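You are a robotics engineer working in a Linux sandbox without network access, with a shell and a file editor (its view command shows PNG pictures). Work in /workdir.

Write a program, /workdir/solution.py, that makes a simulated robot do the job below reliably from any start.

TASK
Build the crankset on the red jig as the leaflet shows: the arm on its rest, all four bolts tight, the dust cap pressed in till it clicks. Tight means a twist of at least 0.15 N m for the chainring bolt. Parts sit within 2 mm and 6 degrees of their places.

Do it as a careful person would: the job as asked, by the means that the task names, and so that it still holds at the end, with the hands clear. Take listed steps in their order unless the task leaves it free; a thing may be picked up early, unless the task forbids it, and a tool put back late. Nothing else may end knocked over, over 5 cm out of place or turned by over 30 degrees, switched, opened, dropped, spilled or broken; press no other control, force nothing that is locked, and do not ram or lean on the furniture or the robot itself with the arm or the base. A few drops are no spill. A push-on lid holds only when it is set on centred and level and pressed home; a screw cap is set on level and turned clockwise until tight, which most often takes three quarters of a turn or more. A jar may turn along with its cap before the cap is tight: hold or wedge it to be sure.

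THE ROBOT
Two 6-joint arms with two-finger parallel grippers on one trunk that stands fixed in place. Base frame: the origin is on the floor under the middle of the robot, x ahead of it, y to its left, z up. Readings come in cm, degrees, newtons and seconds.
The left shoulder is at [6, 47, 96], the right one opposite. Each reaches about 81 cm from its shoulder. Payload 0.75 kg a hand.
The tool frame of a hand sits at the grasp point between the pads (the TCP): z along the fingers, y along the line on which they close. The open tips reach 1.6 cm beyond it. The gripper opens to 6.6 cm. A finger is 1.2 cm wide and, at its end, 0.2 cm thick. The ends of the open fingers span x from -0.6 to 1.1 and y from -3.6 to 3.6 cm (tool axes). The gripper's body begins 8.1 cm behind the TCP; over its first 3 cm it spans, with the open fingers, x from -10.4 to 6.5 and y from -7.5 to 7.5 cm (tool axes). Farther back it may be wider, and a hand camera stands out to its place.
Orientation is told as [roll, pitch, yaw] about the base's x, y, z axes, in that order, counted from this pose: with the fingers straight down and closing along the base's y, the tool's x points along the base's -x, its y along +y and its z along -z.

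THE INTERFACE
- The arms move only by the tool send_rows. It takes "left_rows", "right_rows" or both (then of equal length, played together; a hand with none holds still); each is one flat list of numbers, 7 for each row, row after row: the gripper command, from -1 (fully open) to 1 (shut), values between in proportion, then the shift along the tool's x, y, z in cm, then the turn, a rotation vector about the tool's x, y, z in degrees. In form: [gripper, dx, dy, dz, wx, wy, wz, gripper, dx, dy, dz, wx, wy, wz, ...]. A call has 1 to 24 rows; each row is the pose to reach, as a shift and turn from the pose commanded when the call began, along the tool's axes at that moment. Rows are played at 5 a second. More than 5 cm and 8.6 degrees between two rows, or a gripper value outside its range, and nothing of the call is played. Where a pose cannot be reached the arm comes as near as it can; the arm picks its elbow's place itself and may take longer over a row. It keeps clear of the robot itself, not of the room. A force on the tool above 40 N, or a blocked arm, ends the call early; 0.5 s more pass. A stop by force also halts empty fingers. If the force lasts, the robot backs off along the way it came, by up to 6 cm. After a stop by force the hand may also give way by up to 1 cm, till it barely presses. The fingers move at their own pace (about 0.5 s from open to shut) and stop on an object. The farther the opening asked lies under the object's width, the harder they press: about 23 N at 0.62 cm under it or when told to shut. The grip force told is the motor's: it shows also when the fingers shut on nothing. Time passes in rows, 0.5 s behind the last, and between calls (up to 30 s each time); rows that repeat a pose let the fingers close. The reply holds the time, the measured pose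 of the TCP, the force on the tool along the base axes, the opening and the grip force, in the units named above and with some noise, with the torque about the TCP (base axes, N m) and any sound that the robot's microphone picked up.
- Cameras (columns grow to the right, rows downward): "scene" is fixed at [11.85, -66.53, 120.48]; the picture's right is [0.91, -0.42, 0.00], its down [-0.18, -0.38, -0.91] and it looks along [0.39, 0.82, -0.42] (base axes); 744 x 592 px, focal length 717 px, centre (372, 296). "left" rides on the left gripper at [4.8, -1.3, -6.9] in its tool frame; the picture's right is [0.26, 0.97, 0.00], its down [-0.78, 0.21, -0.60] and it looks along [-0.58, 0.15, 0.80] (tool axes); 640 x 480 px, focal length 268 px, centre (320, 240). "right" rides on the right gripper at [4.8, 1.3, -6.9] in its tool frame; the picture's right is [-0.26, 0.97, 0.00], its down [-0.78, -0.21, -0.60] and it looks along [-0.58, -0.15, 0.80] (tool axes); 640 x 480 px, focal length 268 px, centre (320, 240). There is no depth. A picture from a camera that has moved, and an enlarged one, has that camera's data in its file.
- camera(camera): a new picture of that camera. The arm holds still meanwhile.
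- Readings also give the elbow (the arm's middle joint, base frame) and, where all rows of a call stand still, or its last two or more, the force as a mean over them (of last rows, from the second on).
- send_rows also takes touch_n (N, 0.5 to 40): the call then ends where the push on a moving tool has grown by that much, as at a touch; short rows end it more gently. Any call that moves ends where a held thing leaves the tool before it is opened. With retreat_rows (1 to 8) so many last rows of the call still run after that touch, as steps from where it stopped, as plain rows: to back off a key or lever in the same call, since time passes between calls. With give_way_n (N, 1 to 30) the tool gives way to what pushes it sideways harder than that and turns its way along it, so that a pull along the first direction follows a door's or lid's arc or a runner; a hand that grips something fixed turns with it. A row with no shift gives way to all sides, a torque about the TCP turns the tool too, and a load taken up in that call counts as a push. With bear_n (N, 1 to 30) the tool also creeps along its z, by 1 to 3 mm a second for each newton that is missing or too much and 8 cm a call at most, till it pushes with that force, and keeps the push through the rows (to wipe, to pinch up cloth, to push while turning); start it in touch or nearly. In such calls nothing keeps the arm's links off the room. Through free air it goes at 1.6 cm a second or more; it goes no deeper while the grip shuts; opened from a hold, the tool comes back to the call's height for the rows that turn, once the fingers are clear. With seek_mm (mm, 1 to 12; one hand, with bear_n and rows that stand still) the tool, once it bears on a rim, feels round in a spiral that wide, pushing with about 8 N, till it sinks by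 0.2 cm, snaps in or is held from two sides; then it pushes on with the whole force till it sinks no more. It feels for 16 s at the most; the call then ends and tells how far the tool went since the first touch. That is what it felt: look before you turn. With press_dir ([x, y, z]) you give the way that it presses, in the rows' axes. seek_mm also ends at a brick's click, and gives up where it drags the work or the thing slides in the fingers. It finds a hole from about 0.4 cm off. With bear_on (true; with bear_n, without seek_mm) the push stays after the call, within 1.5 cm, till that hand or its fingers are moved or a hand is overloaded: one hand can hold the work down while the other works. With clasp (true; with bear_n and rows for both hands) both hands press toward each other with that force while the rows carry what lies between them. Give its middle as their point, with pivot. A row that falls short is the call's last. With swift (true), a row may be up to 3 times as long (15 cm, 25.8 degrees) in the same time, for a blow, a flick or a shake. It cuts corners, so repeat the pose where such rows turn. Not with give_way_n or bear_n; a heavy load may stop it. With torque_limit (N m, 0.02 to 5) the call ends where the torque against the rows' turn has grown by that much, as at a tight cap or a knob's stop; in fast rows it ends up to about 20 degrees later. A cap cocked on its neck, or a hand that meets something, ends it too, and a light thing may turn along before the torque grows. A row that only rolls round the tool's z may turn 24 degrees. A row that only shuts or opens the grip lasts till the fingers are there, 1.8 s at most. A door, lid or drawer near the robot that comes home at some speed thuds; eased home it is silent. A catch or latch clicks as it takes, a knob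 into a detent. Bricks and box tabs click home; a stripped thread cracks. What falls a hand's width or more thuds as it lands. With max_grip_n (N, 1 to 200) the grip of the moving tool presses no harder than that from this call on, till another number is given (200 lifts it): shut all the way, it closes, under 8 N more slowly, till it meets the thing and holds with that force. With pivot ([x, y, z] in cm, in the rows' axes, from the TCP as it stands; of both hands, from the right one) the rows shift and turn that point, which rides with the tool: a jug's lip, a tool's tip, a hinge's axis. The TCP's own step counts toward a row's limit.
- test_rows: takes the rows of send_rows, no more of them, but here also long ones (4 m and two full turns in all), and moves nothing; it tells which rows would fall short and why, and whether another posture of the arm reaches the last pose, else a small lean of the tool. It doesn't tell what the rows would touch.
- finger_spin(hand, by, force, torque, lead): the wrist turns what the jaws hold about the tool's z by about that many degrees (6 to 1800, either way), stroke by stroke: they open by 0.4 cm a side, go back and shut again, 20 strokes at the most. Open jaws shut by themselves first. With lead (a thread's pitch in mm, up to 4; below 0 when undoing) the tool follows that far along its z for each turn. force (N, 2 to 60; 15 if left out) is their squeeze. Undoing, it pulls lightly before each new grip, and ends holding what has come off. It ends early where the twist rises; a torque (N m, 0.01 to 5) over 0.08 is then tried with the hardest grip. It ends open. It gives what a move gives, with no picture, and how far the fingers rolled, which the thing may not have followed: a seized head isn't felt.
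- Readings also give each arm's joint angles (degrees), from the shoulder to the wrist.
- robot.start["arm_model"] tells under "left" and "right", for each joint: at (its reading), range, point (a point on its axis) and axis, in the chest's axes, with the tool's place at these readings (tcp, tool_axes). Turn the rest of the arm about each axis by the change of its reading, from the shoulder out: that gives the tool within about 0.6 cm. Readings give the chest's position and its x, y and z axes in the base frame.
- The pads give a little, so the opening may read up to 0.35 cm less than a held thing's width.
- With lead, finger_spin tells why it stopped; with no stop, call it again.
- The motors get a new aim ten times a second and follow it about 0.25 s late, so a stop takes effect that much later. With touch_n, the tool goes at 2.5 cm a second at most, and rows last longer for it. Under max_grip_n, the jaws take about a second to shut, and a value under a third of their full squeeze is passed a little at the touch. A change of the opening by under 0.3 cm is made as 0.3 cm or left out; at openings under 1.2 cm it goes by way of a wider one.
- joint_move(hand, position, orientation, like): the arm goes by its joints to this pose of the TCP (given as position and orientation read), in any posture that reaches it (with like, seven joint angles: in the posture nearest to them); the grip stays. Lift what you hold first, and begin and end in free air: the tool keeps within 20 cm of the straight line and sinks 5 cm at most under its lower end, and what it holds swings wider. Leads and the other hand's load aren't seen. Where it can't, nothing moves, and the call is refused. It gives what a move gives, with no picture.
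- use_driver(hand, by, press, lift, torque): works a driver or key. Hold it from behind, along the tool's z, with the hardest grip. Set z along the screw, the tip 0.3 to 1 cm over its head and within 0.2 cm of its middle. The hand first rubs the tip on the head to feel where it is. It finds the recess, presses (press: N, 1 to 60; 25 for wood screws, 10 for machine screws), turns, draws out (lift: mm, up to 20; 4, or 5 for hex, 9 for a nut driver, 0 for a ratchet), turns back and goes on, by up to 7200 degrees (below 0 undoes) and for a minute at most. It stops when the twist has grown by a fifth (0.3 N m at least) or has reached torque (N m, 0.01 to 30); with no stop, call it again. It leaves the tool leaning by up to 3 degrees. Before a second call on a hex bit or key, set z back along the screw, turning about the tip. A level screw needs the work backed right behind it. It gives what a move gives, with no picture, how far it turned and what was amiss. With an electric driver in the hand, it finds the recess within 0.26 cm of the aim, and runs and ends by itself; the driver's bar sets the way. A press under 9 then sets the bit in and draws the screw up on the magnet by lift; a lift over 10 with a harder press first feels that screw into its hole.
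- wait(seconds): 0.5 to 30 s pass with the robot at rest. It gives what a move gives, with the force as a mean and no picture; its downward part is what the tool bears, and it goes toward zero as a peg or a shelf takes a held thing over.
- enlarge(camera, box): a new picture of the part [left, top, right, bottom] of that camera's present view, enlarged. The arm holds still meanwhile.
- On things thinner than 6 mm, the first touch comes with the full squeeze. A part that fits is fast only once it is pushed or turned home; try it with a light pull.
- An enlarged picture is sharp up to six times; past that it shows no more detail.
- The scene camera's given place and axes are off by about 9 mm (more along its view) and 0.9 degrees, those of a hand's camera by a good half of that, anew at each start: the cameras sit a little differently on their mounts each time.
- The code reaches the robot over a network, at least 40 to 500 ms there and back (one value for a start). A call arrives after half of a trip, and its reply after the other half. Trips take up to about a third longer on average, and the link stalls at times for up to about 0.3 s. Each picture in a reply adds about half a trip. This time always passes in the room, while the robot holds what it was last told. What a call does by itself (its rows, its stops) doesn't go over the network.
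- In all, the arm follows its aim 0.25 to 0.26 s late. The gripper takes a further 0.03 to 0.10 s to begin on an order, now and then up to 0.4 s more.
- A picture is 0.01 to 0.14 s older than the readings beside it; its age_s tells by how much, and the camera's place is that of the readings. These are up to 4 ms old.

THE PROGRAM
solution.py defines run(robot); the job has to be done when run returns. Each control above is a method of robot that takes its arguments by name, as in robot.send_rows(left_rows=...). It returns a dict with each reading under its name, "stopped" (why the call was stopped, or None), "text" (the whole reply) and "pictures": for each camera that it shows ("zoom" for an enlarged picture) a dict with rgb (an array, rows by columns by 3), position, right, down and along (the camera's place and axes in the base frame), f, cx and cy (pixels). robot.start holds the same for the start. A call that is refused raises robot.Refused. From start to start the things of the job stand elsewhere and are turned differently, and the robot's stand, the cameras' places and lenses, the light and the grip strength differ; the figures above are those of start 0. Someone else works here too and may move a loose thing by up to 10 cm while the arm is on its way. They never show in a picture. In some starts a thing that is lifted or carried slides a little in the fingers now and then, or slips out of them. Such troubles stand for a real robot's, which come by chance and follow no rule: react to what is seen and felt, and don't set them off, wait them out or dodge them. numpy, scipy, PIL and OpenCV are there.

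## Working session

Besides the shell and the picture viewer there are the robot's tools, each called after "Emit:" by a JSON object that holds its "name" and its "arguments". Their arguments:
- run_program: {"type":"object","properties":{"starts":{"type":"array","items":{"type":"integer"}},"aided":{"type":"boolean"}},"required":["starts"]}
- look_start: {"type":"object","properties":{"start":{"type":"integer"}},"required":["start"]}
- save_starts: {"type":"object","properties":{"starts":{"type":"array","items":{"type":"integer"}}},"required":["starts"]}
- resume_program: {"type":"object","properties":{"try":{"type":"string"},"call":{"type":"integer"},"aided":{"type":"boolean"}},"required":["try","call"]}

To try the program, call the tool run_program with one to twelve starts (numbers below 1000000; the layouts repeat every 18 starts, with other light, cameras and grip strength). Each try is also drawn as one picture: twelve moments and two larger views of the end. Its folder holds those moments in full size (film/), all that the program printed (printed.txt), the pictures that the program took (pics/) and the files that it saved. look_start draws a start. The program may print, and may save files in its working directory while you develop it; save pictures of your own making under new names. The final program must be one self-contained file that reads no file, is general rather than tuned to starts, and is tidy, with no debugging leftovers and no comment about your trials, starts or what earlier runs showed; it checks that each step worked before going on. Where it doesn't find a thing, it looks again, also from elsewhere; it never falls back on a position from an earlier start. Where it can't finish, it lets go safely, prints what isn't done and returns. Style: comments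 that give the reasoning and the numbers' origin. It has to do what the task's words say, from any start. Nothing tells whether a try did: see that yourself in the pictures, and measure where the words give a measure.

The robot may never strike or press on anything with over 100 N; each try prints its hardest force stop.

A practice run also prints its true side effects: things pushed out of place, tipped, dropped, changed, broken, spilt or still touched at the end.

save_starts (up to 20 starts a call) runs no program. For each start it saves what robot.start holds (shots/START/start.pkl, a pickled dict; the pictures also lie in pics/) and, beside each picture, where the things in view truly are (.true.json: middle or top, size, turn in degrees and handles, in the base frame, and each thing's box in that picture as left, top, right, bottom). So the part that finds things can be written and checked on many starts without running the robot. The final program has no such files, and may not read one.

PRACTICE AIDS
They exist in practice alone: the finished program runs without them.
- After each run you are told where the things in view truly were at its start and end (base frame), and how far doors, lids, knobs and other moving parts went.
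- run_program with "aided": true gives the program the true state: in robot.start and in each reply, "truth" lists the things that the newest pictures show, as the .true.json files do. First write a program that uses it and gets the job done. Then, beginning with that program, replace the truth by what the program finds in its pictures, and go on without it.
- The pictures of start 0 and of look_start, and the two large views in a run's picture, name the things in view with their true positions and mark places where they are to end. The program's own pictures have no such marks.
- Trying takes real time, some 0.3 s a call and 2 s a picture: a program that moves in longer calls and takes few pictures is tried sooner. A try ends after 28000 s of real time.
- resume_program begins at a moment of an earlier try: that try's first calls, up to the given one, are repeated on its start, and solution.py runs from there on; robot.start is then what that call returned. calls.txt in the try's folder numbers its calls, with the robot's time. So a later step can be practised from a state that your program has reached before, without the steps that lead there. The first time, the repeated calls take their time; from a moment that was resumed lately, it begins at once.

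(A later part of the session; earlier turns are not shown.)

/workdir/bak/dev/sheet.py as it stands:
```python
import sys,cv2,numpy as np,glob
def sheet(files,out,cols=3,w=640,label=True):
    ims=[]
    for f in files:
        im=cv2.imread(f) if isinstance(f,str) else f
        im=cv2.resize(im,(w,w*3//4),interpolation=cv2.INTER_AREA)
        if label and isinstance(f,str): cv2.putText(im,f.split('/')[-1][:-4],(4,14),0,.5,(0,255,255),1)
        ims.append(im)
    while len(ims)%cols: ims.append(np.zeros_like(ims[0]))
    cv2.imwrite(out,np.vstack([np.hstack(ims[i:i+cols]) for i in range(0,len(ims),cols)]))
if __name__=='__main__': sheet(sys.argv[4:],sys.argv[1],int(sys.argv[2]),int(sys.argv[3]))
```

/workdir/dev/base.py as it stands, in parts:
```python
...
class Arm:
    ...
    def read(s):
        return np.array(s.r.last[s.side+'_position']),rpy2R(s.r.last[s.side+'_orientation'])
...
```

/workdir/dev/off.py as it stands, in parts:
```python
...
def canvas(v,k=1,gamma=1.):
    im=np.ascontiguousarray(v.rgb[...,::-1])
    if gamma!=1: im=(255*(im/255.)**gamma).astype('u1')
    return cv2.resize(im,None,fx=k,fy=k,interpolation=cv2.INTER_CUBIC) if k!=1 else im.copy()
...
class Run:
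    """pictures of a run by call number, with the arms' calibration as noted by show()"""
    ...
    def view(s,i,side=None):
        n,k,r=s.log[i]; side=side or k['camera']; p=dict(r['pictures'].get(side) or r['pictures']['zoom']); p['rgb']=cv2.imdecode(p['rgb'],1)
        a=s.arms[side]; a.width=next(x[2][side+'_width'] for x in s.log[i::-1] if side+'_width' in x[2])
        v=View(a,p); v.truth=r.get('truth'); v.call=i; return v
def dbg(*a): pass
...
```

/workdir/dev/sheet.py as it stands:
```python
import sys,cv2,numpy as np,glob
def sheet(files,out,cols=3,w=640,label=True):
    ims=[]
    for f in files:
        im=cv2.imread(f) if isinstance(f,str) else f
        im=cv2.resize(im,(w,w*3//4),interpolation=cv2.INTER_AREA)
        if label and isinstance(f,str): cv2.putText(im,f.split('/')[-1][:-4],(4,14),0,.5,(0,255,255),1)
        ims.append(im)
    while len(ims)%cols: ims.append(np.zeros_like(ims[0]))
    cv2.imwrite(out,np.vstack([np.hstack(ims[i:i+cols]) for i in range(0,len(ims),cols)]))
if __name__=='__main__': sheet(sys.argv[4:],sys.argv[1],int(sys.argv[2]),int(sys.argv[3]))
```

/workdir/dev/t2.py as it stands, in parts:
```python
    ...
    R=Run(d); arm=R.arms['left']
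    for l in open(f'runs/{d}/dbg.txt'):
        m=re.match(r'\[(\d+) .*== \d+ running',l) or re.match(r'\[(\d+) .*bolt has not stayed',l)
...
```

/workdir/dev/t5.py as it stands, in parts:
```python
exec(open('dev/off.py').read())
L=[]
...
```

```bash
cd /workdir; for s in 3 4 9 17; do echo "--- $s"; grep "==\|END" runs/034_start$s/dbg.txt | awk '{print $3,$5}' | tr -d ']' | tr '\n' ';'; echo; done; sed -n '/== 23/,$p' runs/034_start9/dbg.txt | grep -v " tap \[" | cut -c1-190 | head -90
```

```text
--- 3
0m 0;1m 1;2m 2;2m 3;2m 4;3m 5;5m 6;7m 7;9m 8;9m 9;11m 10;13m 11;15m 12;16m 13;17m 14;21m 17;22m 18;31m 19;33m 20;42m 23;42m 24;43m 26;63m 27;66m 29;66m 30;67m 31;71m ;
--- 4
0m 0;1m 1;3m 2;3m 3;4m 4;5m 5;7m 6;8m 7;10m 8;11m 9;12m 10;14m 11;16m 12;18m 13;19m 14;20m 15;23m 16;40m 21;42m 22;48m 23;49m 24;49m 25;52m 28;54m 29;54m 30;60m 31;73m ;
--- 9
0m 0;1m 1;2m 2;2m 3;2m 4;4m 5;5m 6;7m 7;8m 8;9m 9;11m 10;13m 11;14m 12;16m 13;17m 14;19m 17;21m 18;31m 19;33m 20;40m 23;41m 24;42m 26;47m 27;48m 29;49m 30;49m 31;50m 32;50m ;
--- 17
0m 0;1m 1;2m 2;2m 3;2m 4;3m 5;5m 6;6m 7;9m 8;10m 9;12m 10;14m 11;16m 12;17m 13;18m 14;19m 17;21m 18;31m 19;33m 20;40m 23;41m 24;42m 26;43m 27;44m 29;45m 30;45m 31;46m 32;47m ;
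[443 914 40m] == 23 taking the hex key
[448 927 41m]   key gripped [-0.12  0.11  0.4   0.27] 1.7
[449 930 41m] == 24 handing the hex key over
[452 939 41m]   key 0.879 [-0.02  0.06 -0.08 -0.06  0.65  1.13]
[454 940 41m]   key 0.772 [ 0.07  0.02  0.05 -0.05  0.07  0.1 ]
[456 944 41m]   passed [-0.23  0.06 -0.39 -0.26 -0.07  0.14] 1.7
[459 949 42m] == 26 proving the twist with the hex key on bolt 2
[461 953 42m]   load 0.686 [ 0.05 -0.01  0.06 -0.63  0.06 -0.41]
[462 953 42m]   crown 0.691
[462 953 42m]   head 0.647 0.523 [-0.   -0.03  0.12] phase 40.02
[462 953 42m]   tip 0.917 [-0.    0.   -0.    0.11  0.17  0.  ]
[464 956 42m]   crown 0.735
[464 956 42m]   head 0.687 0.486 [ 0.   -0.01  0.  ] phase 43.994
[464 956 42m]   tip 0.958 [-0.    0.   -0.    0.01 -0.    0.  ]
[467 960 42m]   felt 0.269 tilt 0.662
[469 963 42m]    twist 0.027 w 1.7 yaw 160.474 lag 0.164 [ 0.01 -0.   -0.11] [(-50.0, 0, 78.6), (27.0, 0, 78.0)]
[470 965 42m]    twist -0.018 w 1.7 yaw 156.721 lag 0.675 [ 0.01 -0.01 -0.12] [(-50.0, 0, 78.6), (27.0, 0, 78.0)]
[471 966 43m]    twist 0.043 w 1.7 yaw 153.054 lag 0.856 [-0.    0.   -0.11] [(-53.0, 0, 78.6), (27.0, 0, 78.0)]
[472 967 43m]    twist 0.081 w 1.7 yaw 149.271 lag 1.275 [-0.05  0.03 -0.1 ] [(-57.0, 0, 78.6), (27.0, 0, 78.0)]
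[473 969 43m]    twist 0.224 w 1.7 yaw 145.194 lag 1.001 [-0.04  0.02 -0.11] [(-60.0, 1, 78.6), (27.0, 1, 78.0)]
[474 970 43m]    twist 0.208 w 1.73 yaw 141.703 lag 1.817 [ 0.05 -0.04 -0.1 ] [(-63.0, 1, 78.6), (27.0, 1, 78.0)]
[475 971 43m]    twist 0.175 w 1.73 yaw 137.734 lag 1.7 [ 0.04 -0.06 -0.1 ] [(-67.0, 1, 78.6), (27.0, 1, 78.0)]
[476 973 43m]    twist 0.25 w 1.73 yaw 133.608 lag 1.444 [ 0.04 -0.07 -0.11] [(-71.0, 1, 78.6), (27.0, 1, 78.0)]
[477 974 44m]    twist 0.197 w 1.73 yaw 129.863 lag 1.632 [ 0.04 -0.06 -0.11] [(-75.0, 1, 78.6), (27.0, 1, 78.0)]
[478 975 44m]    twist 0.289 w 1.73 yaw 126.246 lag 2.41 [ 0.07 -0.06 -0.09] [(-78.0, 1, 78.6), (27.0, 1, 78.0)]
[480 977 44m]    twist 0.048 w 1.73 yaw 128.098 lag -0.275 [ 0.02 -0.05 -0.14] [(-78.0, 0, 78.6), (27.0, 0, 78.0)]
[481 978 44m]    twist 0.033 w 1.73 yaw 131.042 lag -0.1 [ 0.03 -0.05 -0.09] [(-78.0, 0, 78.6), (27.0, 0, 78.0)]
[482 980 44m]    twist 0.016 w 1.73 yaw 133.866 lag -0.701 [ 0.03 -0.02 -0.06] [(-78.0, 0, 78.6), (27.0, 0, 78.0)]
[483 982 44m]    out [(-78.0, 0, 78.6), (27.0, 0, 78.0)]
[485 983 45m]   load 0.528 [ 0.04  0.04  0.21 -0.39 -0.03 -0.05]
[485 983 45m]   load 0.554 [ 0.03  0.05  0.27 -0.43  0.01 -0.21]
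[486 983 45m]   crown 0.735
[486 983 45m]   head 0.658 0.563 [-0.02 -0.01  0.02] phase 11.879
[486 983 45m]   tip 0.918 [-0.   -0.01  0.    0.27  0.21 -0.  ]
[488 987 45m]   crown 0.838
[488 987 45m]   head 0.748 0.611 [ 0.02 -0.06  0.02] phase 12.151
[488 987 45m]   tip 1.0 [-0.   -0.   -0.   -0.01  0.03  0.  ]
[491 991 45m]   felt 0.237 tilt 0.241
[493 994 45m]    twist -0.039 w 1.73 yaw -171.17 lag 0.243 [ 0.02  0.01 -0.06] [(-78.0, 0, 78.6), (27.0, 0, 78.0)]
[494 996 45m]    twist 0.108 w 1.73 yaw -174.244 lag 1.422 [ 0.03 -0.   -0.06] [(-79.0, 0, 78.6), (26.0, 0, 78.0)]
[495 997 45m]    twist 0.13 w 1.73 yaw -178.242 lag 1.446 [ 0.04 -0.06 -0.06] [(-82.0, 1, 78.6), (26.0, 1, 78.0)]
[496 998 46m]    twist 0.2 w 1.73 yaw 178.309 lag 2.065 [ 0.01 -0.08 -0.05] [(-85.0, 1, 78.6), (26.0, 1, 78.0)]
[497 1000 46m]    twist 0.244 w 1.73 yaw 174.372 lag 2.245 [-0.01 -0.07 -0.04] [(-89.0, 1, 78.6), (26.0, 1, 78.0)]
[498 1001 46m]    twist 0.239 w 1.73 yaw 170.422 lag 1.911 [-0.02 -0.05 -0.04] [(-93.0, 1, 78.6), (26.0, 1, 78.0)]
[499 1002 46m]    twist 0.345 w 1.73 yaw 166.994 lag 2.839 [ 0.   -0.04 -0.05] [(-96.0, 1, 78.6), (26.0, 1, 78.0)]
[501 1004 46m]    twist 0.105 w 1.73 yaw 168.831 lag 0.406 [-0.03 -0.05 -0.05] [(-96.0, 0, 78.6), (26.0, 0, 78.0)]
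[502 1005 46m]    twist 0.063 w 1.73 yaw 171.223 lag -0.258 [ 0.04 -0.1  -0.06] [(-96.0, 0, 78.6), (26.0, 0, 78.0)]
[503 1006 47m]    twist 0.062 w 1.73 yaw 174.316 lag -0.119 [ 0.05 -0.1  -0.01] [(-96.0, 0, 78.6), (26.0, 0, 78.0)]
[504 1008 47m]    twist 0.023 w 1.73 yaw 177.742 lag 0.024 [ 0.07 -0.12 -0.03] [(-96.0, 0, 78.6), (26.0, 0, 78.0)]
[505 1010 47m]    out [(-96.0, 0, 78.6), (26.0, 0, 78.0)]
[505 1010 47m] == 27 proving the twist with the hex key on bolt 3
[507 1013 47m]   load 0.573 [ 0.06  0.03  0.2  -0.06 -0.24 -0.01]
[507 1013 47m]   load 0.596 [ 0.05  0.03  0.25 -0.05 -0.23  0.06]
[508 1013 47m] MISHAP a bolt's head is not to be seen
[511 1016 47m]   jig 0.382 [ 0.07  0.03  5.14 -0.08  0.01 -0.24]
[513 1018 47m]   load 0.656 [-0.    0.01  0.   -0.01 -0.07 -0.12]
[514 1018 47m] MISHAP a bolt's head is not to be seen
[517 1022 48m]   jig 0.41 [-0.01  0.02  5.1  -0.11  0.03  0.07]
[519 1024 48m]   load 0.562 [-0.   -0.01  0.05  0.03  0.03  0.16]
[519 1024 48m]   load 0.557 [-0.   -0.01  0.06  0.03  0.04  0.24]
[520 1024 48m] MISHAP a bolt's head is not to be seen
[523 1028 48m]   jig 0.386 [ 0.01 -0.01  5.12 -0.07  0.03 -0.09]
[525 1030 48m]   load 0.648 [-0.    0.    0.01 -0.04 -0.04  0.04]
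[525 1030 48m]   load 0.659 [-0.    0.    0.01 -0.04 -0.04  0.05]
[526 1030 48m] MISHAP a bolt's head is not to be seen
[529 1034 48m]   jig 0.391 [ 0.01 -0.02  5.13 -0.02  0.04  0.19]
[531 1036 48m]   load 0.615 [-0.07  0.   -0.01 -0.03  0.45 -0.22]
[531 1036 48m]   load 0.615 [-0.07  0.   -0.01 -0.01  0.49 -0.17]
[532 1036 48m] SKIP a bolt's head is not to be seen
[532 1036 48m] == 29 handing the hex key back
[535 1038 48m]   jig 0.413 [-0.01  0.01  5.12 -0.06  0.02 -0.07]
[537 1043 49m]   load 0.584 [ 0.06 -0.   -0.   -0.11 -0.3   0.25]
[537 1043 49m]   load 0.596 [ 0.06 -0.   -0.   -0.11 -0.3   0.25]
[540 1049 49m]   passed [-0.2   0.14 -0.04 -0.22 -0.25  0.14] 1.7
[543 1052 49m]   key 0.793 [ 0.01  0.11 -0.04  0.16 -0.14  0.08]
[543 1052 49m] == 30 putting the hex key away
[552 1075 49m] == 31 dust cap
[552 1075 49m]   way 1.295 left False
[554 1081 50m]   plan left 1.295 lean 20
[556 1085 50m]   sight dust cap 0.84 [-0.04 -0.08 -0.05  0.03  0.01 -0.  ]
[556 1085 50m]   plan left 1.318 lean 20
[558 1088 50m]   gripped [-0.04 -0.01 -0.06  0.05] width 2.65 20.8
[561 1093 50m]   load 0.853 [ 0.02 -0.01  0.03 -0.17  0.18 -0.  ]
[561 1093 50m]   mark 0.492 [-0.04 -0.09  0.04 -0.   -0.02  0.  ] tilt 0.383
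[565 1099 50m]   sight dust cap 0.925 [-0.03  0.05 -0.16 -0.    0.03 -0.  ]
[565 1099 50m] == 32 pressing the dust cap in
[565 1099 50m]   plan left 0.224 lean 10
[567 1101 50m]   sight dust cap 0.943 [-0.04  0.04 -0.16  0.04  0.04  0.  ]
[570 1107 50m]   pressed 8 [-0.04  0.16 -0.09  0.02]  about the tool's z of: [170.0, -170.0]
chest position: [-0.0, 0.01, 96.0]
```

```bash
cd /workdir; for s in 3 4; do echo "--- $s"; sed -n '/== 23/,$p' runs/034_start$s/dbg.txt | grep -v " tap \[\|load\|crown\| tip \|jig " | sed 's/yaw [-0-9.]* lag/lag/' | cut -c1-150 | awk '!/twist/ || NR%1==0' | head -120 | grep -v "speck" ; done | cut -c1-140 > /tmp/o.txt; wc /tmp/o.txt; awk '/--- 4/{f=1} f' /tmp/o.txt | head -75
```

```text
  192  2691 14493 /tmp/o.txt
--- 4
[524 994 48m] == 23 taking the hex key
[529 1005 49m]   key gripped [-0.08  0.08  0.33 -0.02] 1.72
[530 1009 49m] == 24 handing the hex key over
[533 1017 49m]   key 0.918 [ 0.48 -0.09 -0.16 -0.34  0.88 -1.41]
[535 1019 49m]   key 0.933 [-0.01 -0.03 -0.05  0.06  0.01 -0.11]
[537 1022 49m]   passed [-0.12  0.05 -0.2  -0.14 -0.26 -0.04] 1.7
[540 1027 49m] == 25 proving the twist with the hex key on bolt 1
[543 1031 49m]   head 0.648 0.426 [-0.06  0.06  0.09] phase 36.142
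[545 1033 49m]   head 0.585 0.377 [-0.09  0.02  0.11] phase 39.368
[550 1040 50m]   felt 0.807 tilt 0.535
[559 1053 51m]   head 0.51 0.233 [0.03 0.   0.04] phase 36.288
[562 1058 51m]   felt -0.475 tilt 0.266
[566 1064 51m]    twist -0.022 w 1.68 lag 0.123 [ 0.01 -0.02 -0.28] [(-54.0, 0, 78.6), (147.0, 0, 78.0)]
[567 1065 51m]    twist 0.099 w 1.68 lag 1.027 [ 0.01  0.   -0.29] [(-54.0, 0, 78.6), (147.0, 0, 78.0)]
[568 1066 51m]    twist 0.092 w 1.7 lag 1.285 [-0.01  0.01 -0.28] [(-57.0, 0, 78.6), (147.0, 0, 78.0)]
[569 1068 51m]    twist 0.206 w 1.7 lag 1.612 [-0.    0.02 -0.29] [(-60.0, 0, 78.6), (146.0, 0, 78.0)]
[570 1069 51m]    twist 0.258 w 1.7 lag 1.887 [ 0.03  0.03 -0.28] [(-64.0, 0, 78.6), (146.0, 0, 78.0)]
[571 1070 51m]    twist 0.252 w 1.7 lag 1.638 [ 0.04  0.02 -0.27] [(-68.0, 1, 78.6), (146.0, 1, 78.0)]
[572 1071 51m]    twist 0.333 w 1.7 lag 1.766 [ 0.1   0.04 -0.27] [(-72.0, 1, 78.6), (146.0, 1, 78.0)]
[574 1073 52m]    twist 0.056 w 1.7 lag 0.118 [ 0.05  0.06 -0.27] [(-71.0, 1, 78.6), (146.0, 1, 78.0)]
[575 1074 52m]    twist 0.07 w 1.7 lag -0.307 [ 0.05  0.05 -0.28] [(-71.0, 0, 78.6), (146.0, 0, 78.0)]
[576 1075 52m]    twist 0.106 w 1.7 lag -0.123 [ 0.05  0.04 -0.27] [(-71.0, 0, 78.6), (146.0, 0, 78.0)]
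[577 1076 52m]    twist -0.072 w 1.7 lag -0.661 [ 0.01  0.03 -0.16] [(-71.0, 0, 78.7), (146.0, 0, 78.0)]
[578 1078 52m]    out [(-70.0, 6, 79.4), (147.0, 6, 78.7)]
[578 1078 52m] == 28 proving the twist with the hex key on bolt 4
[581 1082 52m] MISHAP a bolt's head is not to be seen
[587 1086 53m] MISHAP a bolt's head is not to be seen
[593 1090 53m] MISHAP a bolt's head is not to be seen
[599 1094 53m] MISHAP a bolt's head is not to be seen
[605 1098 54m] SKIP a bolt's head is not to be seen
[605 1098 54m] == 29 handing the hex key back
[613 1110 54m]   passed [-0.28  0.06 -0.05  0.02 -0.26 -0.07] 1.72
[616 1114 54m]   key 0.641 [ 0.06  0.14 -0.49 -0.7   0.9   0.9 ]
[616 1114 54m] == 30 putting the hex key away
[619 1125 55m] MISHAP the right hand has not arrived
[622 1129 56m] MISHAP the right arm stopped: stopped in row 8 (right hand): the force on the tool passed its limit at 40 N (the readings are
[646 1178 60m] MISHAP the hex key does not go into its holder
[653 1188 60m] == 31 dust cap
[653 1188 60m]   way 1.202 left False
[655 1193 61m]   plan left 1.202 lean 20
[657 1198 61m]   sight dust cap 0.962 [ 0.15  0.09 -0.14  0.04  0.07  0.  ]
[657 1198 61m]   plan left 1.204 lean 20
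[659 1202 61m]   gripped [ 0.01 -0.11 -0.05 -0.06] width 2.62 32.1
[662 1207 61m]   mark 0.047 [-0.    0.02  0.   -0.   -0.   -0.  ] tilt 0.261
[662 1207 61m] MISHAP the place for the dust cap is not where it was
[667 1215 61m]   down 0.063 0.0 [-3.2, 4.7, -3.0]
[673 1222 61m]   way 0.824 left False
[673 1222 61m]   plan left 0.824 lean 15
[675 1225 62m]   sight dust cap 0.972 [ 0.02  0.01 -0.1   0.05  0.07  0.  ]
[675 1225 62m]   plan left 0.836 lean 15
[677 1228 62m]   gripped [-0.02 -0.1  -0.01 -0.  ] width 2.64 32.2
[680 1233 62m]   mark 0.0 [ 0.  0.  0.  0.  0. -0.] tilt 0.349
[680 1233 62m] MISHAP the place for the dust cap is not where it was
[685 1241 62m]   down -0.014 -0.063 [-4.2, 7.8, -1.0]
[691 1249 62m]   way 0.503 left False
[691 1249 62m]   plan left 0.503 lean 15
[693 1252 62m]   sight dust cap 0.953 [ 0.08 -0.08 -0.09  0.04  0.05 -0.  ]
[693 1252 62m]   plan left 0.507 lean 15
[695 1255 63m]   gripped [ 0.03 -0.16  0.07 -0.14] width 2.64 31.6
[698 1260 63m]   mark 0.0 [0. 0. 0. 0. 0. 0.] tilt 0.523
[698 1260 63m] MISHAP the place for the dust cap is not where it was
[703 1268 63m]   down 0.068 -0.049 [-2.1, 3.3, 0.1]
[709 1276 63m]   way 0.502 left False
[709 1276 63m]   plan left 0.502 lean 15
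[711 1279 63m]   sight dust cap 0.934 [-0.01  0.01 -0.09  0.05  0.05 -0.  ]
[711 1279 63m]   plan left 0.502 lean 15
[715 1285 63m]   gripped [-0.07  0.02  0.09 -0.05] width 2.64 32.0
[718 1289 64m]   mark 0.197 [ 0.19  0.31  0.09 -0.03  0.02  0.  ] tilt 0.404
[722 1294 64m]   sight dust cap 0.094 [ 0.06  0.26 -0.02 -0.01 -0.01 -0.  ]
[722 1294 64m] MISHAP the dust cap has not stayed in its place
```

View /workdir/runs/034_start4/film.png

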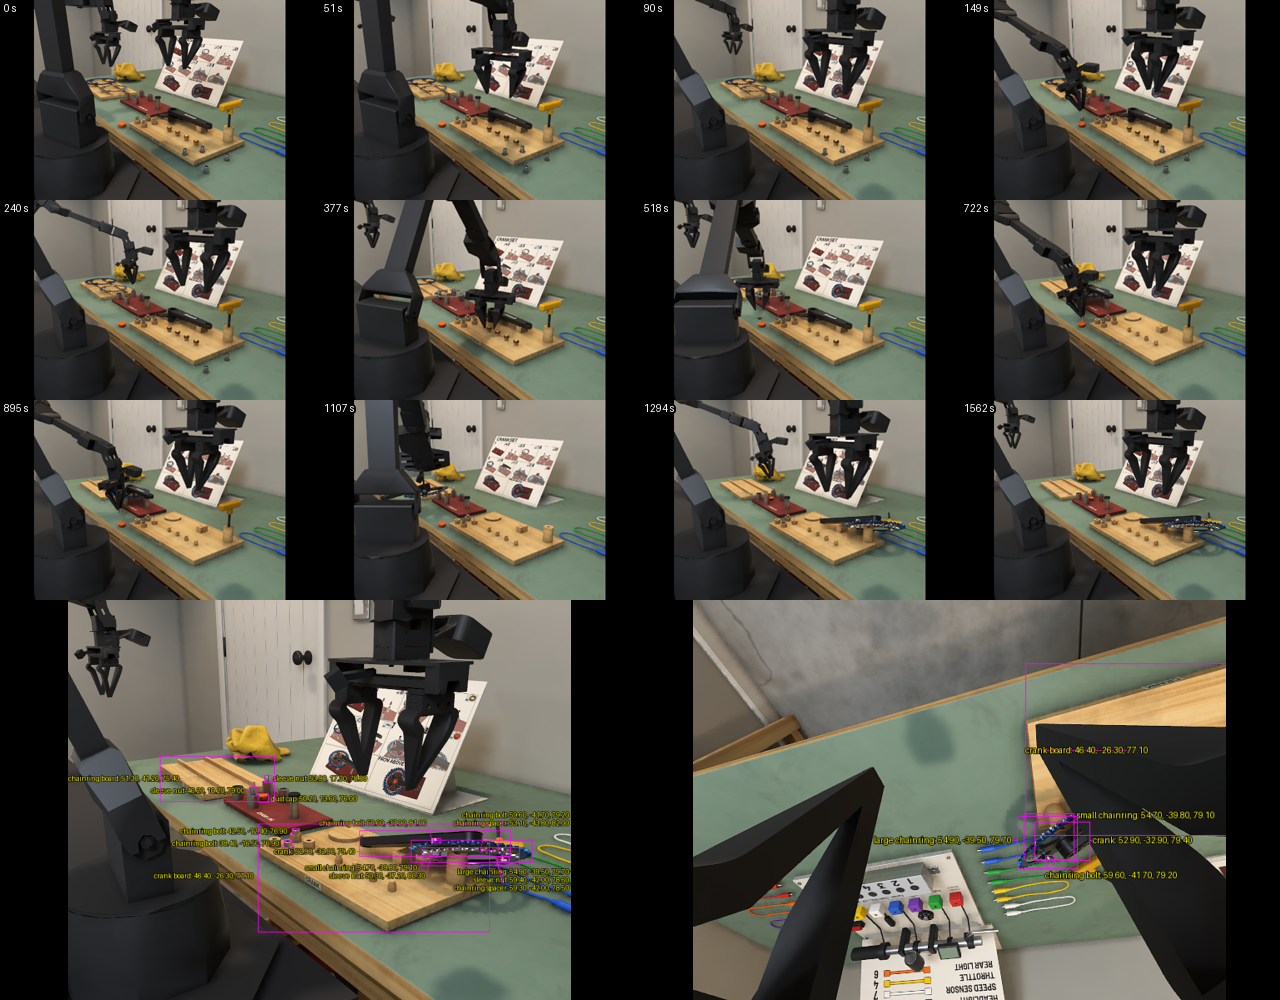

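```bash
cd /workdir; ls runs/034_start4 | grep "v05[3-9]\|v060" | tr '\n' ' '; python3 dev/sheet.py /tmp/a.png 3 430 runs/034_start4/v0543_aim.jpg runs/034_start4/v0545_aim.jpg runs/034_start4/v0559_aim.jpg runs/034_start4/v0573_twisted.jpg runs/034_start4/v0580_load.jpg runs/034_start4/v0584_jig.jpg runs/034_start9/v0464_aim.jpg runs/034_start9/v0479_twisted.jpg runs/034_start9/v0507_load.jpg; sed -n '/== 25/,/twist 0.099/p' runs/034_start4/dbg.txt | cut -c1-120
```

```text
v0533_key.jpg v0535_key.jpg v0542_load.jpg v0543_aim.jpg v0545_aim.jpg v0559_aim.jpg v0573_twisted.jpg v0580_load.jpg v0584_jig.jpg v0586_load.jpg v0590_jig.jpg v0592_load.jpg v0596_jig.jpg v0598_load.jpg v0602_jig.jpg v0604_load.jpg v0608_jig.jpg [540 1027 49m] == 25 proving the twist with the hex key on bolt 1
[542 1031 49m]   load 0.78 [ 0.04  0.   -0.05 -0.61 -0.14 -0.73]
[543 1031 49m]   crown 0.677
[543 1031 49m]   head 0.648 0.426 [-0.06  0.06  0.09] phase 36.142
[543 1031 49m]   tip 0.915 [-0.   -0.   -0.    0.13  0.08  0.  ]
[545 1033 49m]   crown 0.603
[545 1033 49m]   head 0.585 0.377 [-0.09  0.02  0.11] phase 39.368
[545 1033 49m]   tip 0.957 [ 0.   -0.   -0.    0.   -0.02  0.  ]
[547 1036 49m]      tap [-0.22  0.75  2.04] 0.045
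[548 1037 49m]      tap [1.03 0.5  3.91] 0.111
[549 1039 50m]      tap [0.83 0.5  1.9 ] 0.164
[550 1040 50m]      tap [-0.15  0.27  0.21] -0.287
[550 1040 50m]   felt 0.807 tilt 0.535
[551 1042 50m]      tap [-0.81  0.38 -0.19] -0.19
[552 1044 50m]      tap [-1.95 -0.07 -0.08] -0.093
[553 1046 50m]      tap [-1.69 -0.08 -0.09] -0.035
[554 1047 50m]      tap [-1.8  -0.23 -0.08] -0.037
[555 1049 50m]      tap [-0.83 -0.28 -0.29] -0.078
[556 1050 50m]      tap [-0.5  -0.41 -0.38] 0.074
[557 1052 50m]      tap [ 0.1  -0.41 -0.3 ] -0.133
[559 1053 51m]   crown 0.574
[559 1053 51m]   head 0.51 0.233 [0.03 0.   0.04] phase 36.288
[559 1053 51m]   tip 0.702 [ 0.   -0.    0.    0.42  0.85 -0.  ]
[561 1056 51m]      tap [-2.79  0.56 -4.56] 0.206
[562 1058 51m]      tap [ 0.3  -0.17 -0.19] -0.225
[562 1058 51m]   felt -0.475 tilt 0.266
[563 1059 51m]      tap [1.16 0.25 0.54] -0.334
[564 1061 51m]      tap [ 1.5  -0.08  0.35] -0.28
[565 1063 51m]      tap [ 0.05 -0.08  2.25] -0.084
[566 1064 51m]    twist -0.022 w 1.68 yaw 154.874 lag 0.123 [ 0.01 -0.02 -0.28] [(-54.0, 0, 78.6), (147.0, 0, 78.0)]
[567 1065 51m]    twist 0.099 w 1.68 yaw 151.634 lag 1.027 [ 0.01  0.   -0.29] [(-54.0, 0, 78.6), (147.0, 0, 78.0)]
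```

View /tmp/a.png

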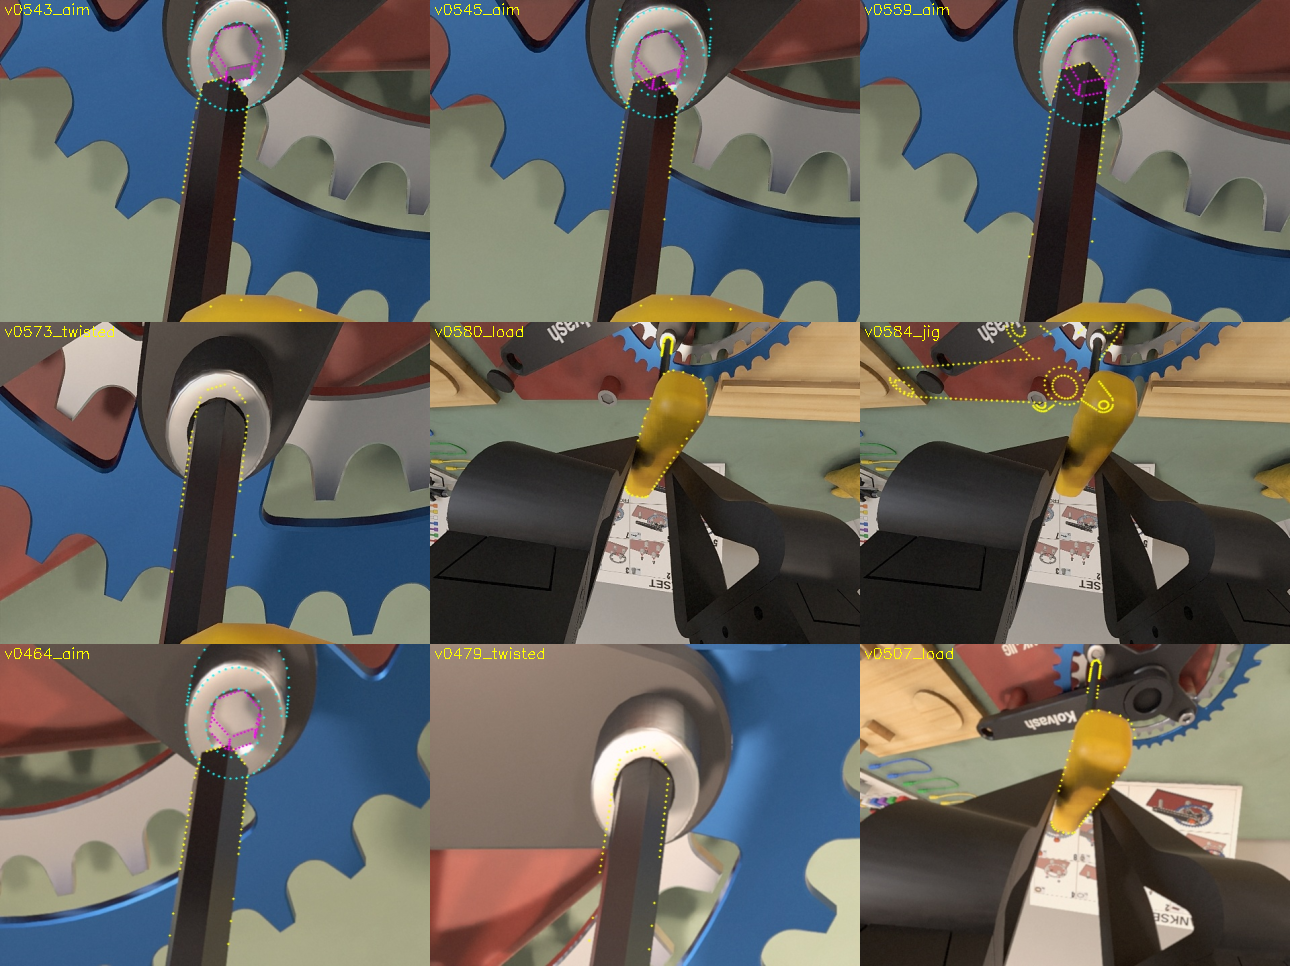

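```bash
cd /workdir; awk '/--- 4/{exit} {print}' /tmp/o.txt | sed 's/, ([-0-9., ]*)\]/]/; s/^\[\([0-9]*\) [0-9]* \([0-9]*m\)\] */\1 \2 /' | sed -n '5,120p' | grep -v "twist -\?0.0[0-4].* lag -" | cut -c1-95
```

```text
488 43m key 0.873 [ 0.49  0.04 -0.3  -0.66  0.17 -0.55]
490 43m key 0.851 [ 0.02 -0.01  0.01 -0.03  0.05  0.08]
492 43m passed [-0.27 -0.02 -0.16  0.01 -0.42 -0.11] 1.71
495 43m == 26 proving the twist with the hex key on bolt 2
498 43m head 0.514 0.261 [-0.05  0.    0.11] phase 8.323
500 44m head 0.562 0.348 [ 0.04 -0.04  0.07] phase 28.471
502 44m head 0.591 0.361 [-0.08  0.1   0.04] phase 28.163
506 44m felt 0.806 tilt 0.557
515 46m head 0.554 0.354 [-0.01 -0.02 -0.01] phase 28.481
518 46m felt 0.051 tilt 0.172
527 47m MISHAP a bolt's head is not to be seen
533 48m MISHAP a bolt's head is not to be seen
539 48m head 0.504 0.52 [-0.07 -0.23  0.01] phase 48.816
541 48m head 0.56 0.507 [ 0.01  0.   -0.04] phase 48.959
547 49m felt 0.483 tilt 1.228
551 49m twist -0.016 w 1.71 lag 0.049 [ 0.27 -0.12  0.1 ] [(-39.0, 0, 78.6)]
552 49m twist 0.006 w 1.71 lag 0.018 [ 0.26 -0.13 -0.08] [(-39.0, 0, 78.6)]
553 49m twist 0.045 w 1.71 lag 0.136 [ 0.17 -0.01 -0.09] [(-39.0, 0, 78.6)]
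554 49m twist -0.09 w 1.71 lag 0.07 [ 0.17 -0.13 -0.12] [(-39.0, 0, 78.6)]
555 49m twist -0.023 w 1.71 lag 0.444 [ 0.03 -0.04 -0.14] [(-39.0, 0, 78.6)]
556 49m twist -0.093 w 1.71 lag 0.436 [ 0.11 -0.1  -0.14] [(-39.0, 0, 78.6)]
558 50m twist -0.01 w 1.71 lag 0.215 [ 0.08 -0.07 -0.22] [(-39.0, 0, 78.6)]
561 50m out [(-39.0, 0, 78.6)]
564 50m MISHAP a bolt's head is not to be seen
570 50m MISHAP a bolt's head is not to be seen
576 50m head 0.637 0.317 [ 0.16  0.14 -0.  ] phase 51.161
578 50m head 0.771 0.558 [ 0.01 -0.02 -0.02] phase 51.066
584 50m felt 0.327 tilt 0.435
593 51m head 0.791 0.58 [-0.01  0.01 -0.03] phase 51.029
596 51m felt -0.051 tilt 0.245
603 52m twist -0.045 w 1.71 lag 0.333 [ 0.01 -0.   -0.01] [(-39.0, 0, 78.6)]
604 52m twist 0.018 w 1.71 lag 0.417 [0.08 0.   0.19] [(-39.0, 0, 78.6)]
605 52m twist -0.033 w 1.71 lag 0.573 [ 0.13 -0.01  0.2 ] [(-39.0, 0, 78.6)]
606 52m twist -0.042 w 1.71 lag 0.14 [ 0.14 -0.    0.22] [(-39.0, 0, 78.6)]
607 52m twist -0.034 w 1.71 lag 0.208 [0.23 0.15 0.25] [(-39.0, 0, 78.6)]
608 52m twist -0.054 w 1.71 lag 0.311 [ 0.48 -0.14  0.23] [(-39.0, 0, 78.6)]
609 52m twist -0.063 w 1.71 lag 0.111 [ 0.47 -0.14  0.23] [(-39.0, 0, 78.6)]
610 52m twist 0.017 w 1.71 lag 0.383 [ 0.5  -0.13  0.22] [(-39.0, 0, 78.6)]
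615 53m out [(-39.0, 0, 78.6)]
618 53m head 0.743 0.522 [0.04 0.03 0.02] phase 51.695
620 53m head 0.803 0.57 [-0.05 -0.03  0.  ] phase 51.226
624 53m felt 0.254 tilt 0.239
633 53m head 0.762 0.51 [-0.   -0.01 -0.  ] phase 51.142
636 54m felt 0.012 tilt 0.865
641 54m twist -0.088 w 1.71 lag 0.574 [ 0.02  0.   -0.19] [(-39.0, 0, 78.6)]
642 54m twist 0.04 w 1.71 lag 0.22 [ 0.01  0.   -0.17] [(-39.0, 0, 78.6)]
643 54m twist 0.023 w 1.71 lag 0.547 [-0.01  0.   -0.16] [(-43.0, 0, 78.6)]
644 54m twist 0.029 w 1.71 lag 0.385 [-0.02  0.02 -0.16] [(-47.0, 0, 78.6)]
645 54m twist 0.024 w 1.71 lag 0.671 [-0.01  0.03 -0.16] [(-50.0, 0, 78.6)]
646 54m twist 0.107 w 1.71 lag 0.852 [ 0.01  0.03 -0.15] [(-54.0, 0, 78.6)]
647 54m twist 0.099 w 1.71 lag 1.146 [ 0.    0.01 -0.17] [(-58.0, 0, 78.6)]
648 54m twist 0.159 w 1.71 lag 1.369 [ 0.01  0.01 -0.17] [(-62.0, 0, 78.6)]
649 55m twist 0.125 w 1.71 lag 0.831 [ 0.02  0.03 -0.18] [(-66.0, 0, 78.6)]
650 55m twist 0.148 w 1.71 lag 0.887 [ 0.03  0.05 -0.17] [(-70.0, 0, 78.6)]
652 55m twist 0.055 w 1.71 lag -0.205 [ 0.03  0.04 -0.04] [(-70.0, 0, 78.6)]
653 55m twist 0.068 w 1.71 lag -0.225 [ 0.05  0.02 -0.03] [(-70.0, 0, 78.6)]
656 55m out [(-70.0, 1, 78.7)]
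659 55m head 0.569 0.318 [ 0.02 -0.    0.07] phase 20.744
661 55m head 0.753 0.645 [-0.   -0.04  0.03] phase 20.626
664 55m felt -0.29 tilt 0.783
669 56m twist 0.011 w 1.71 lag 0.369 [ 0.02  0.   -0.1 ] [(-69.0, 0, 78.6)]
670 56m twist 0.058 w 1.71 lag 1.398 [ 0.02 -0.01 -0.11] [(-70.0, 0, 78.6)]
671 56m twist 0.166 w 1.71 lag 1.163 [-0.    0.   -0.11] [(-74.0, 0, 78.6)]
672 56m twist 0.209 w 1.71 lag 1.228 [-0.01  0.02 -0.11] [(-78.0, 0, 78.6)]
673 57m twist 0.14 w 1.71 lag 1.618 [-0.01  0.05 -0.14] [(-81.0, 0, 78.6)]
674 57m twist 0.231 w 1.71 lag 2.176 [ 0.01  0.04 -0.11] [(-85.0, 0, 78.6)]
675 57m twist 0.225 w 1.71 lag 1.983 [ 0.02  0.06 -0.11] [(-89.0, 0, 78.6)]
676 57m twist 0.273 w 1.71 lag 1.766 [ 0.04  0.06 -0.12] [(-93.0, 0, 78.6)]
677 57m twist 0.236 w 1.71 lag 1.877 [ 0.05  0.06 -0.12] [(-96.0, 0, 78.6)]
678 57m twist 0.253 w 1.71 lag 1.738 [ 0.03  0.06 -0.11] [(-100.0, 0, 78.6)]
680 58m twist 0.04 w 1.71 lag 0.115 [ 0.    0.06 -0.11] [(-100.0, 0, 78.6)]
682 58m twist 0.065 w 1.71 lag -0.147 [ 0.1  -0.02 -0.12] [(-100.0, 0, 78.6)]
683 58m twist 0.004 w 1.71 lag 0.024 [ 0.06 -0.   -0.09] [(-100.0, 0, 78.6)]
684 58m out [(-100.0, 0, 78.6)]
687 58m head 0.728 0.49 [ 0.01  0.06 -0.07] phase 50.346
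689 58m head 0.753 0.495 [-0.01 -0.01  0.04] phase 50.485
695 59m felt 0.724 tilt 0.712
704 59m head 0.776 0.506 [-0.04  0.01  0.04] phase 50.724
709 60m felt -0.036 tilt 0.489
718 61m head 0.662 0.539 [ 0.   -0.01  0.  ] phase 51.216
721 61m felt -0.468 tilt 0.179
728 62m twist 0.172 w 1.71 lag 2.023 [ 0.18 -0.04 -0.11] [(-100.0, 0, 78.6)]
729 62m twist 0.302 w 1.71 lag 1.704 [ 0.2  -0.05 -0.12] [(-103.0, 0, 78.6)]
731 62m twist 0.066 w 1.71 lag -0.166 [ 0.08  0.04 -0.12] [(-103.0, 0, 78.6)]
732 62m twist 0.044 w 1.71 lag 0.04 [0.02 0.08 0.03] [(-103.0, 0, 78.6)]
733 62m twist 0.086 w 1.71 lag -0.287 [ 0.05  0.06 -0.01] [(-103.0, 0, 78.6)]
735 63m out [(-103.0, 0, 78.6)]
735 63m == 27 proving the twist with the hex key on bolt 3
738 63m MISHAP a bolt's head is not to be seen
744 63m MISHAP a bolt's head is not to be seen
750 63m MISHAP a bolt's head is not to be seen
756 63m head 0.602 0.585 [-0.07  0.06 -0.02] phase 8.227
758 63m head 0.538 0.386 [ 0.03 -0.03  0.  ] phase 8.19
761 64m felt 0.305 tilt 0.384
768 64m twist -0.017 w 1.71 lag 0.622 [-0.05 -0.21 -0.18] [(-82.0, 0, 78.6)]
769 64m twist -0.02 w 1.71 lag 0.612 [-0.03 -0.17 -0.12] [(-82.0, 0, 78.6)]
770 65m twist -0.024 w 1.71 lag 0.332 [-0.04 -0.17 -0.09] [(-82.0, 0, 78.6)]
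771 65m twist -0.071 w 1.71 lag -0.027 [-0.01 -0.15 -0.15] [(-82.0, 0, 78.6)]
772 65m twist -0.047 w 1.71 lag 0.297 [ 0.01 -0.16 -0.14] [(-82.0, 0, 78.6)]
773 65m twist -0.012 w 1.71 lag 0.002 [-0.01 -0.09 -0.21] [(-82.0, 0, 78.6)]
774 65m twist -0.094 w 1.71 lag -0.108 [-0.05 -0.09 -0.15] [(-82.0, 0, 78.6)]
775 65m twist -0.04 w 1.71 lag 0.414 [-0.07 -0.1  -0.18] [(-82.0, 0, 78.6)]
776 65m twist -0.071 w 1.71 lag -0.098 [ 0.04  0.03 -0.07] [(-82.0, 0, 78.6)]
777 65m twist -0.058 w 1.71 lag 0.07 [ 0.12  0.07 -0.12] [(-82.0, 0, 78.6)]
```

```bash
cd /workdir; cat > /tmp/q.py <<'E'
exec(open('dev/off.py').read())
import re
ims=[]
for d in ('034_start3','034_start9','034_start17'):
    r=Run(d); L=[int(l[1:].split()[0]) for l in open(f'runs/{d}/dbg.txt') if "head is not" in l]
    print(d,L)
    for c in (L[0],L[4] if len(L)>4 else L[-1],L[-1]):
        v=r.view(c,'left'); im=canvas(v,1,.7); cv2.putText(im,d[4:]+' %d'%c,(5,25),0,.9,(255,255,0),2); ims.append(cv2.resize(im,(426,320)))
cv2.imwrite('/tmp/b.png',np.vstack([np.hstack(ims[i:i+3]) for i in(0,3,6)]))
E
rm -f /tmp/b.png; python3 /tmp/q.py
```

```text
034_start3 [527, 533, 564, 570, 738, 744, 750, 783, 789]
034_start9 [508, 514, 520, 526, 532]
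034_start17 [490, 496, 502, 508, 514, 520, 526, 532, 538, 544]
```

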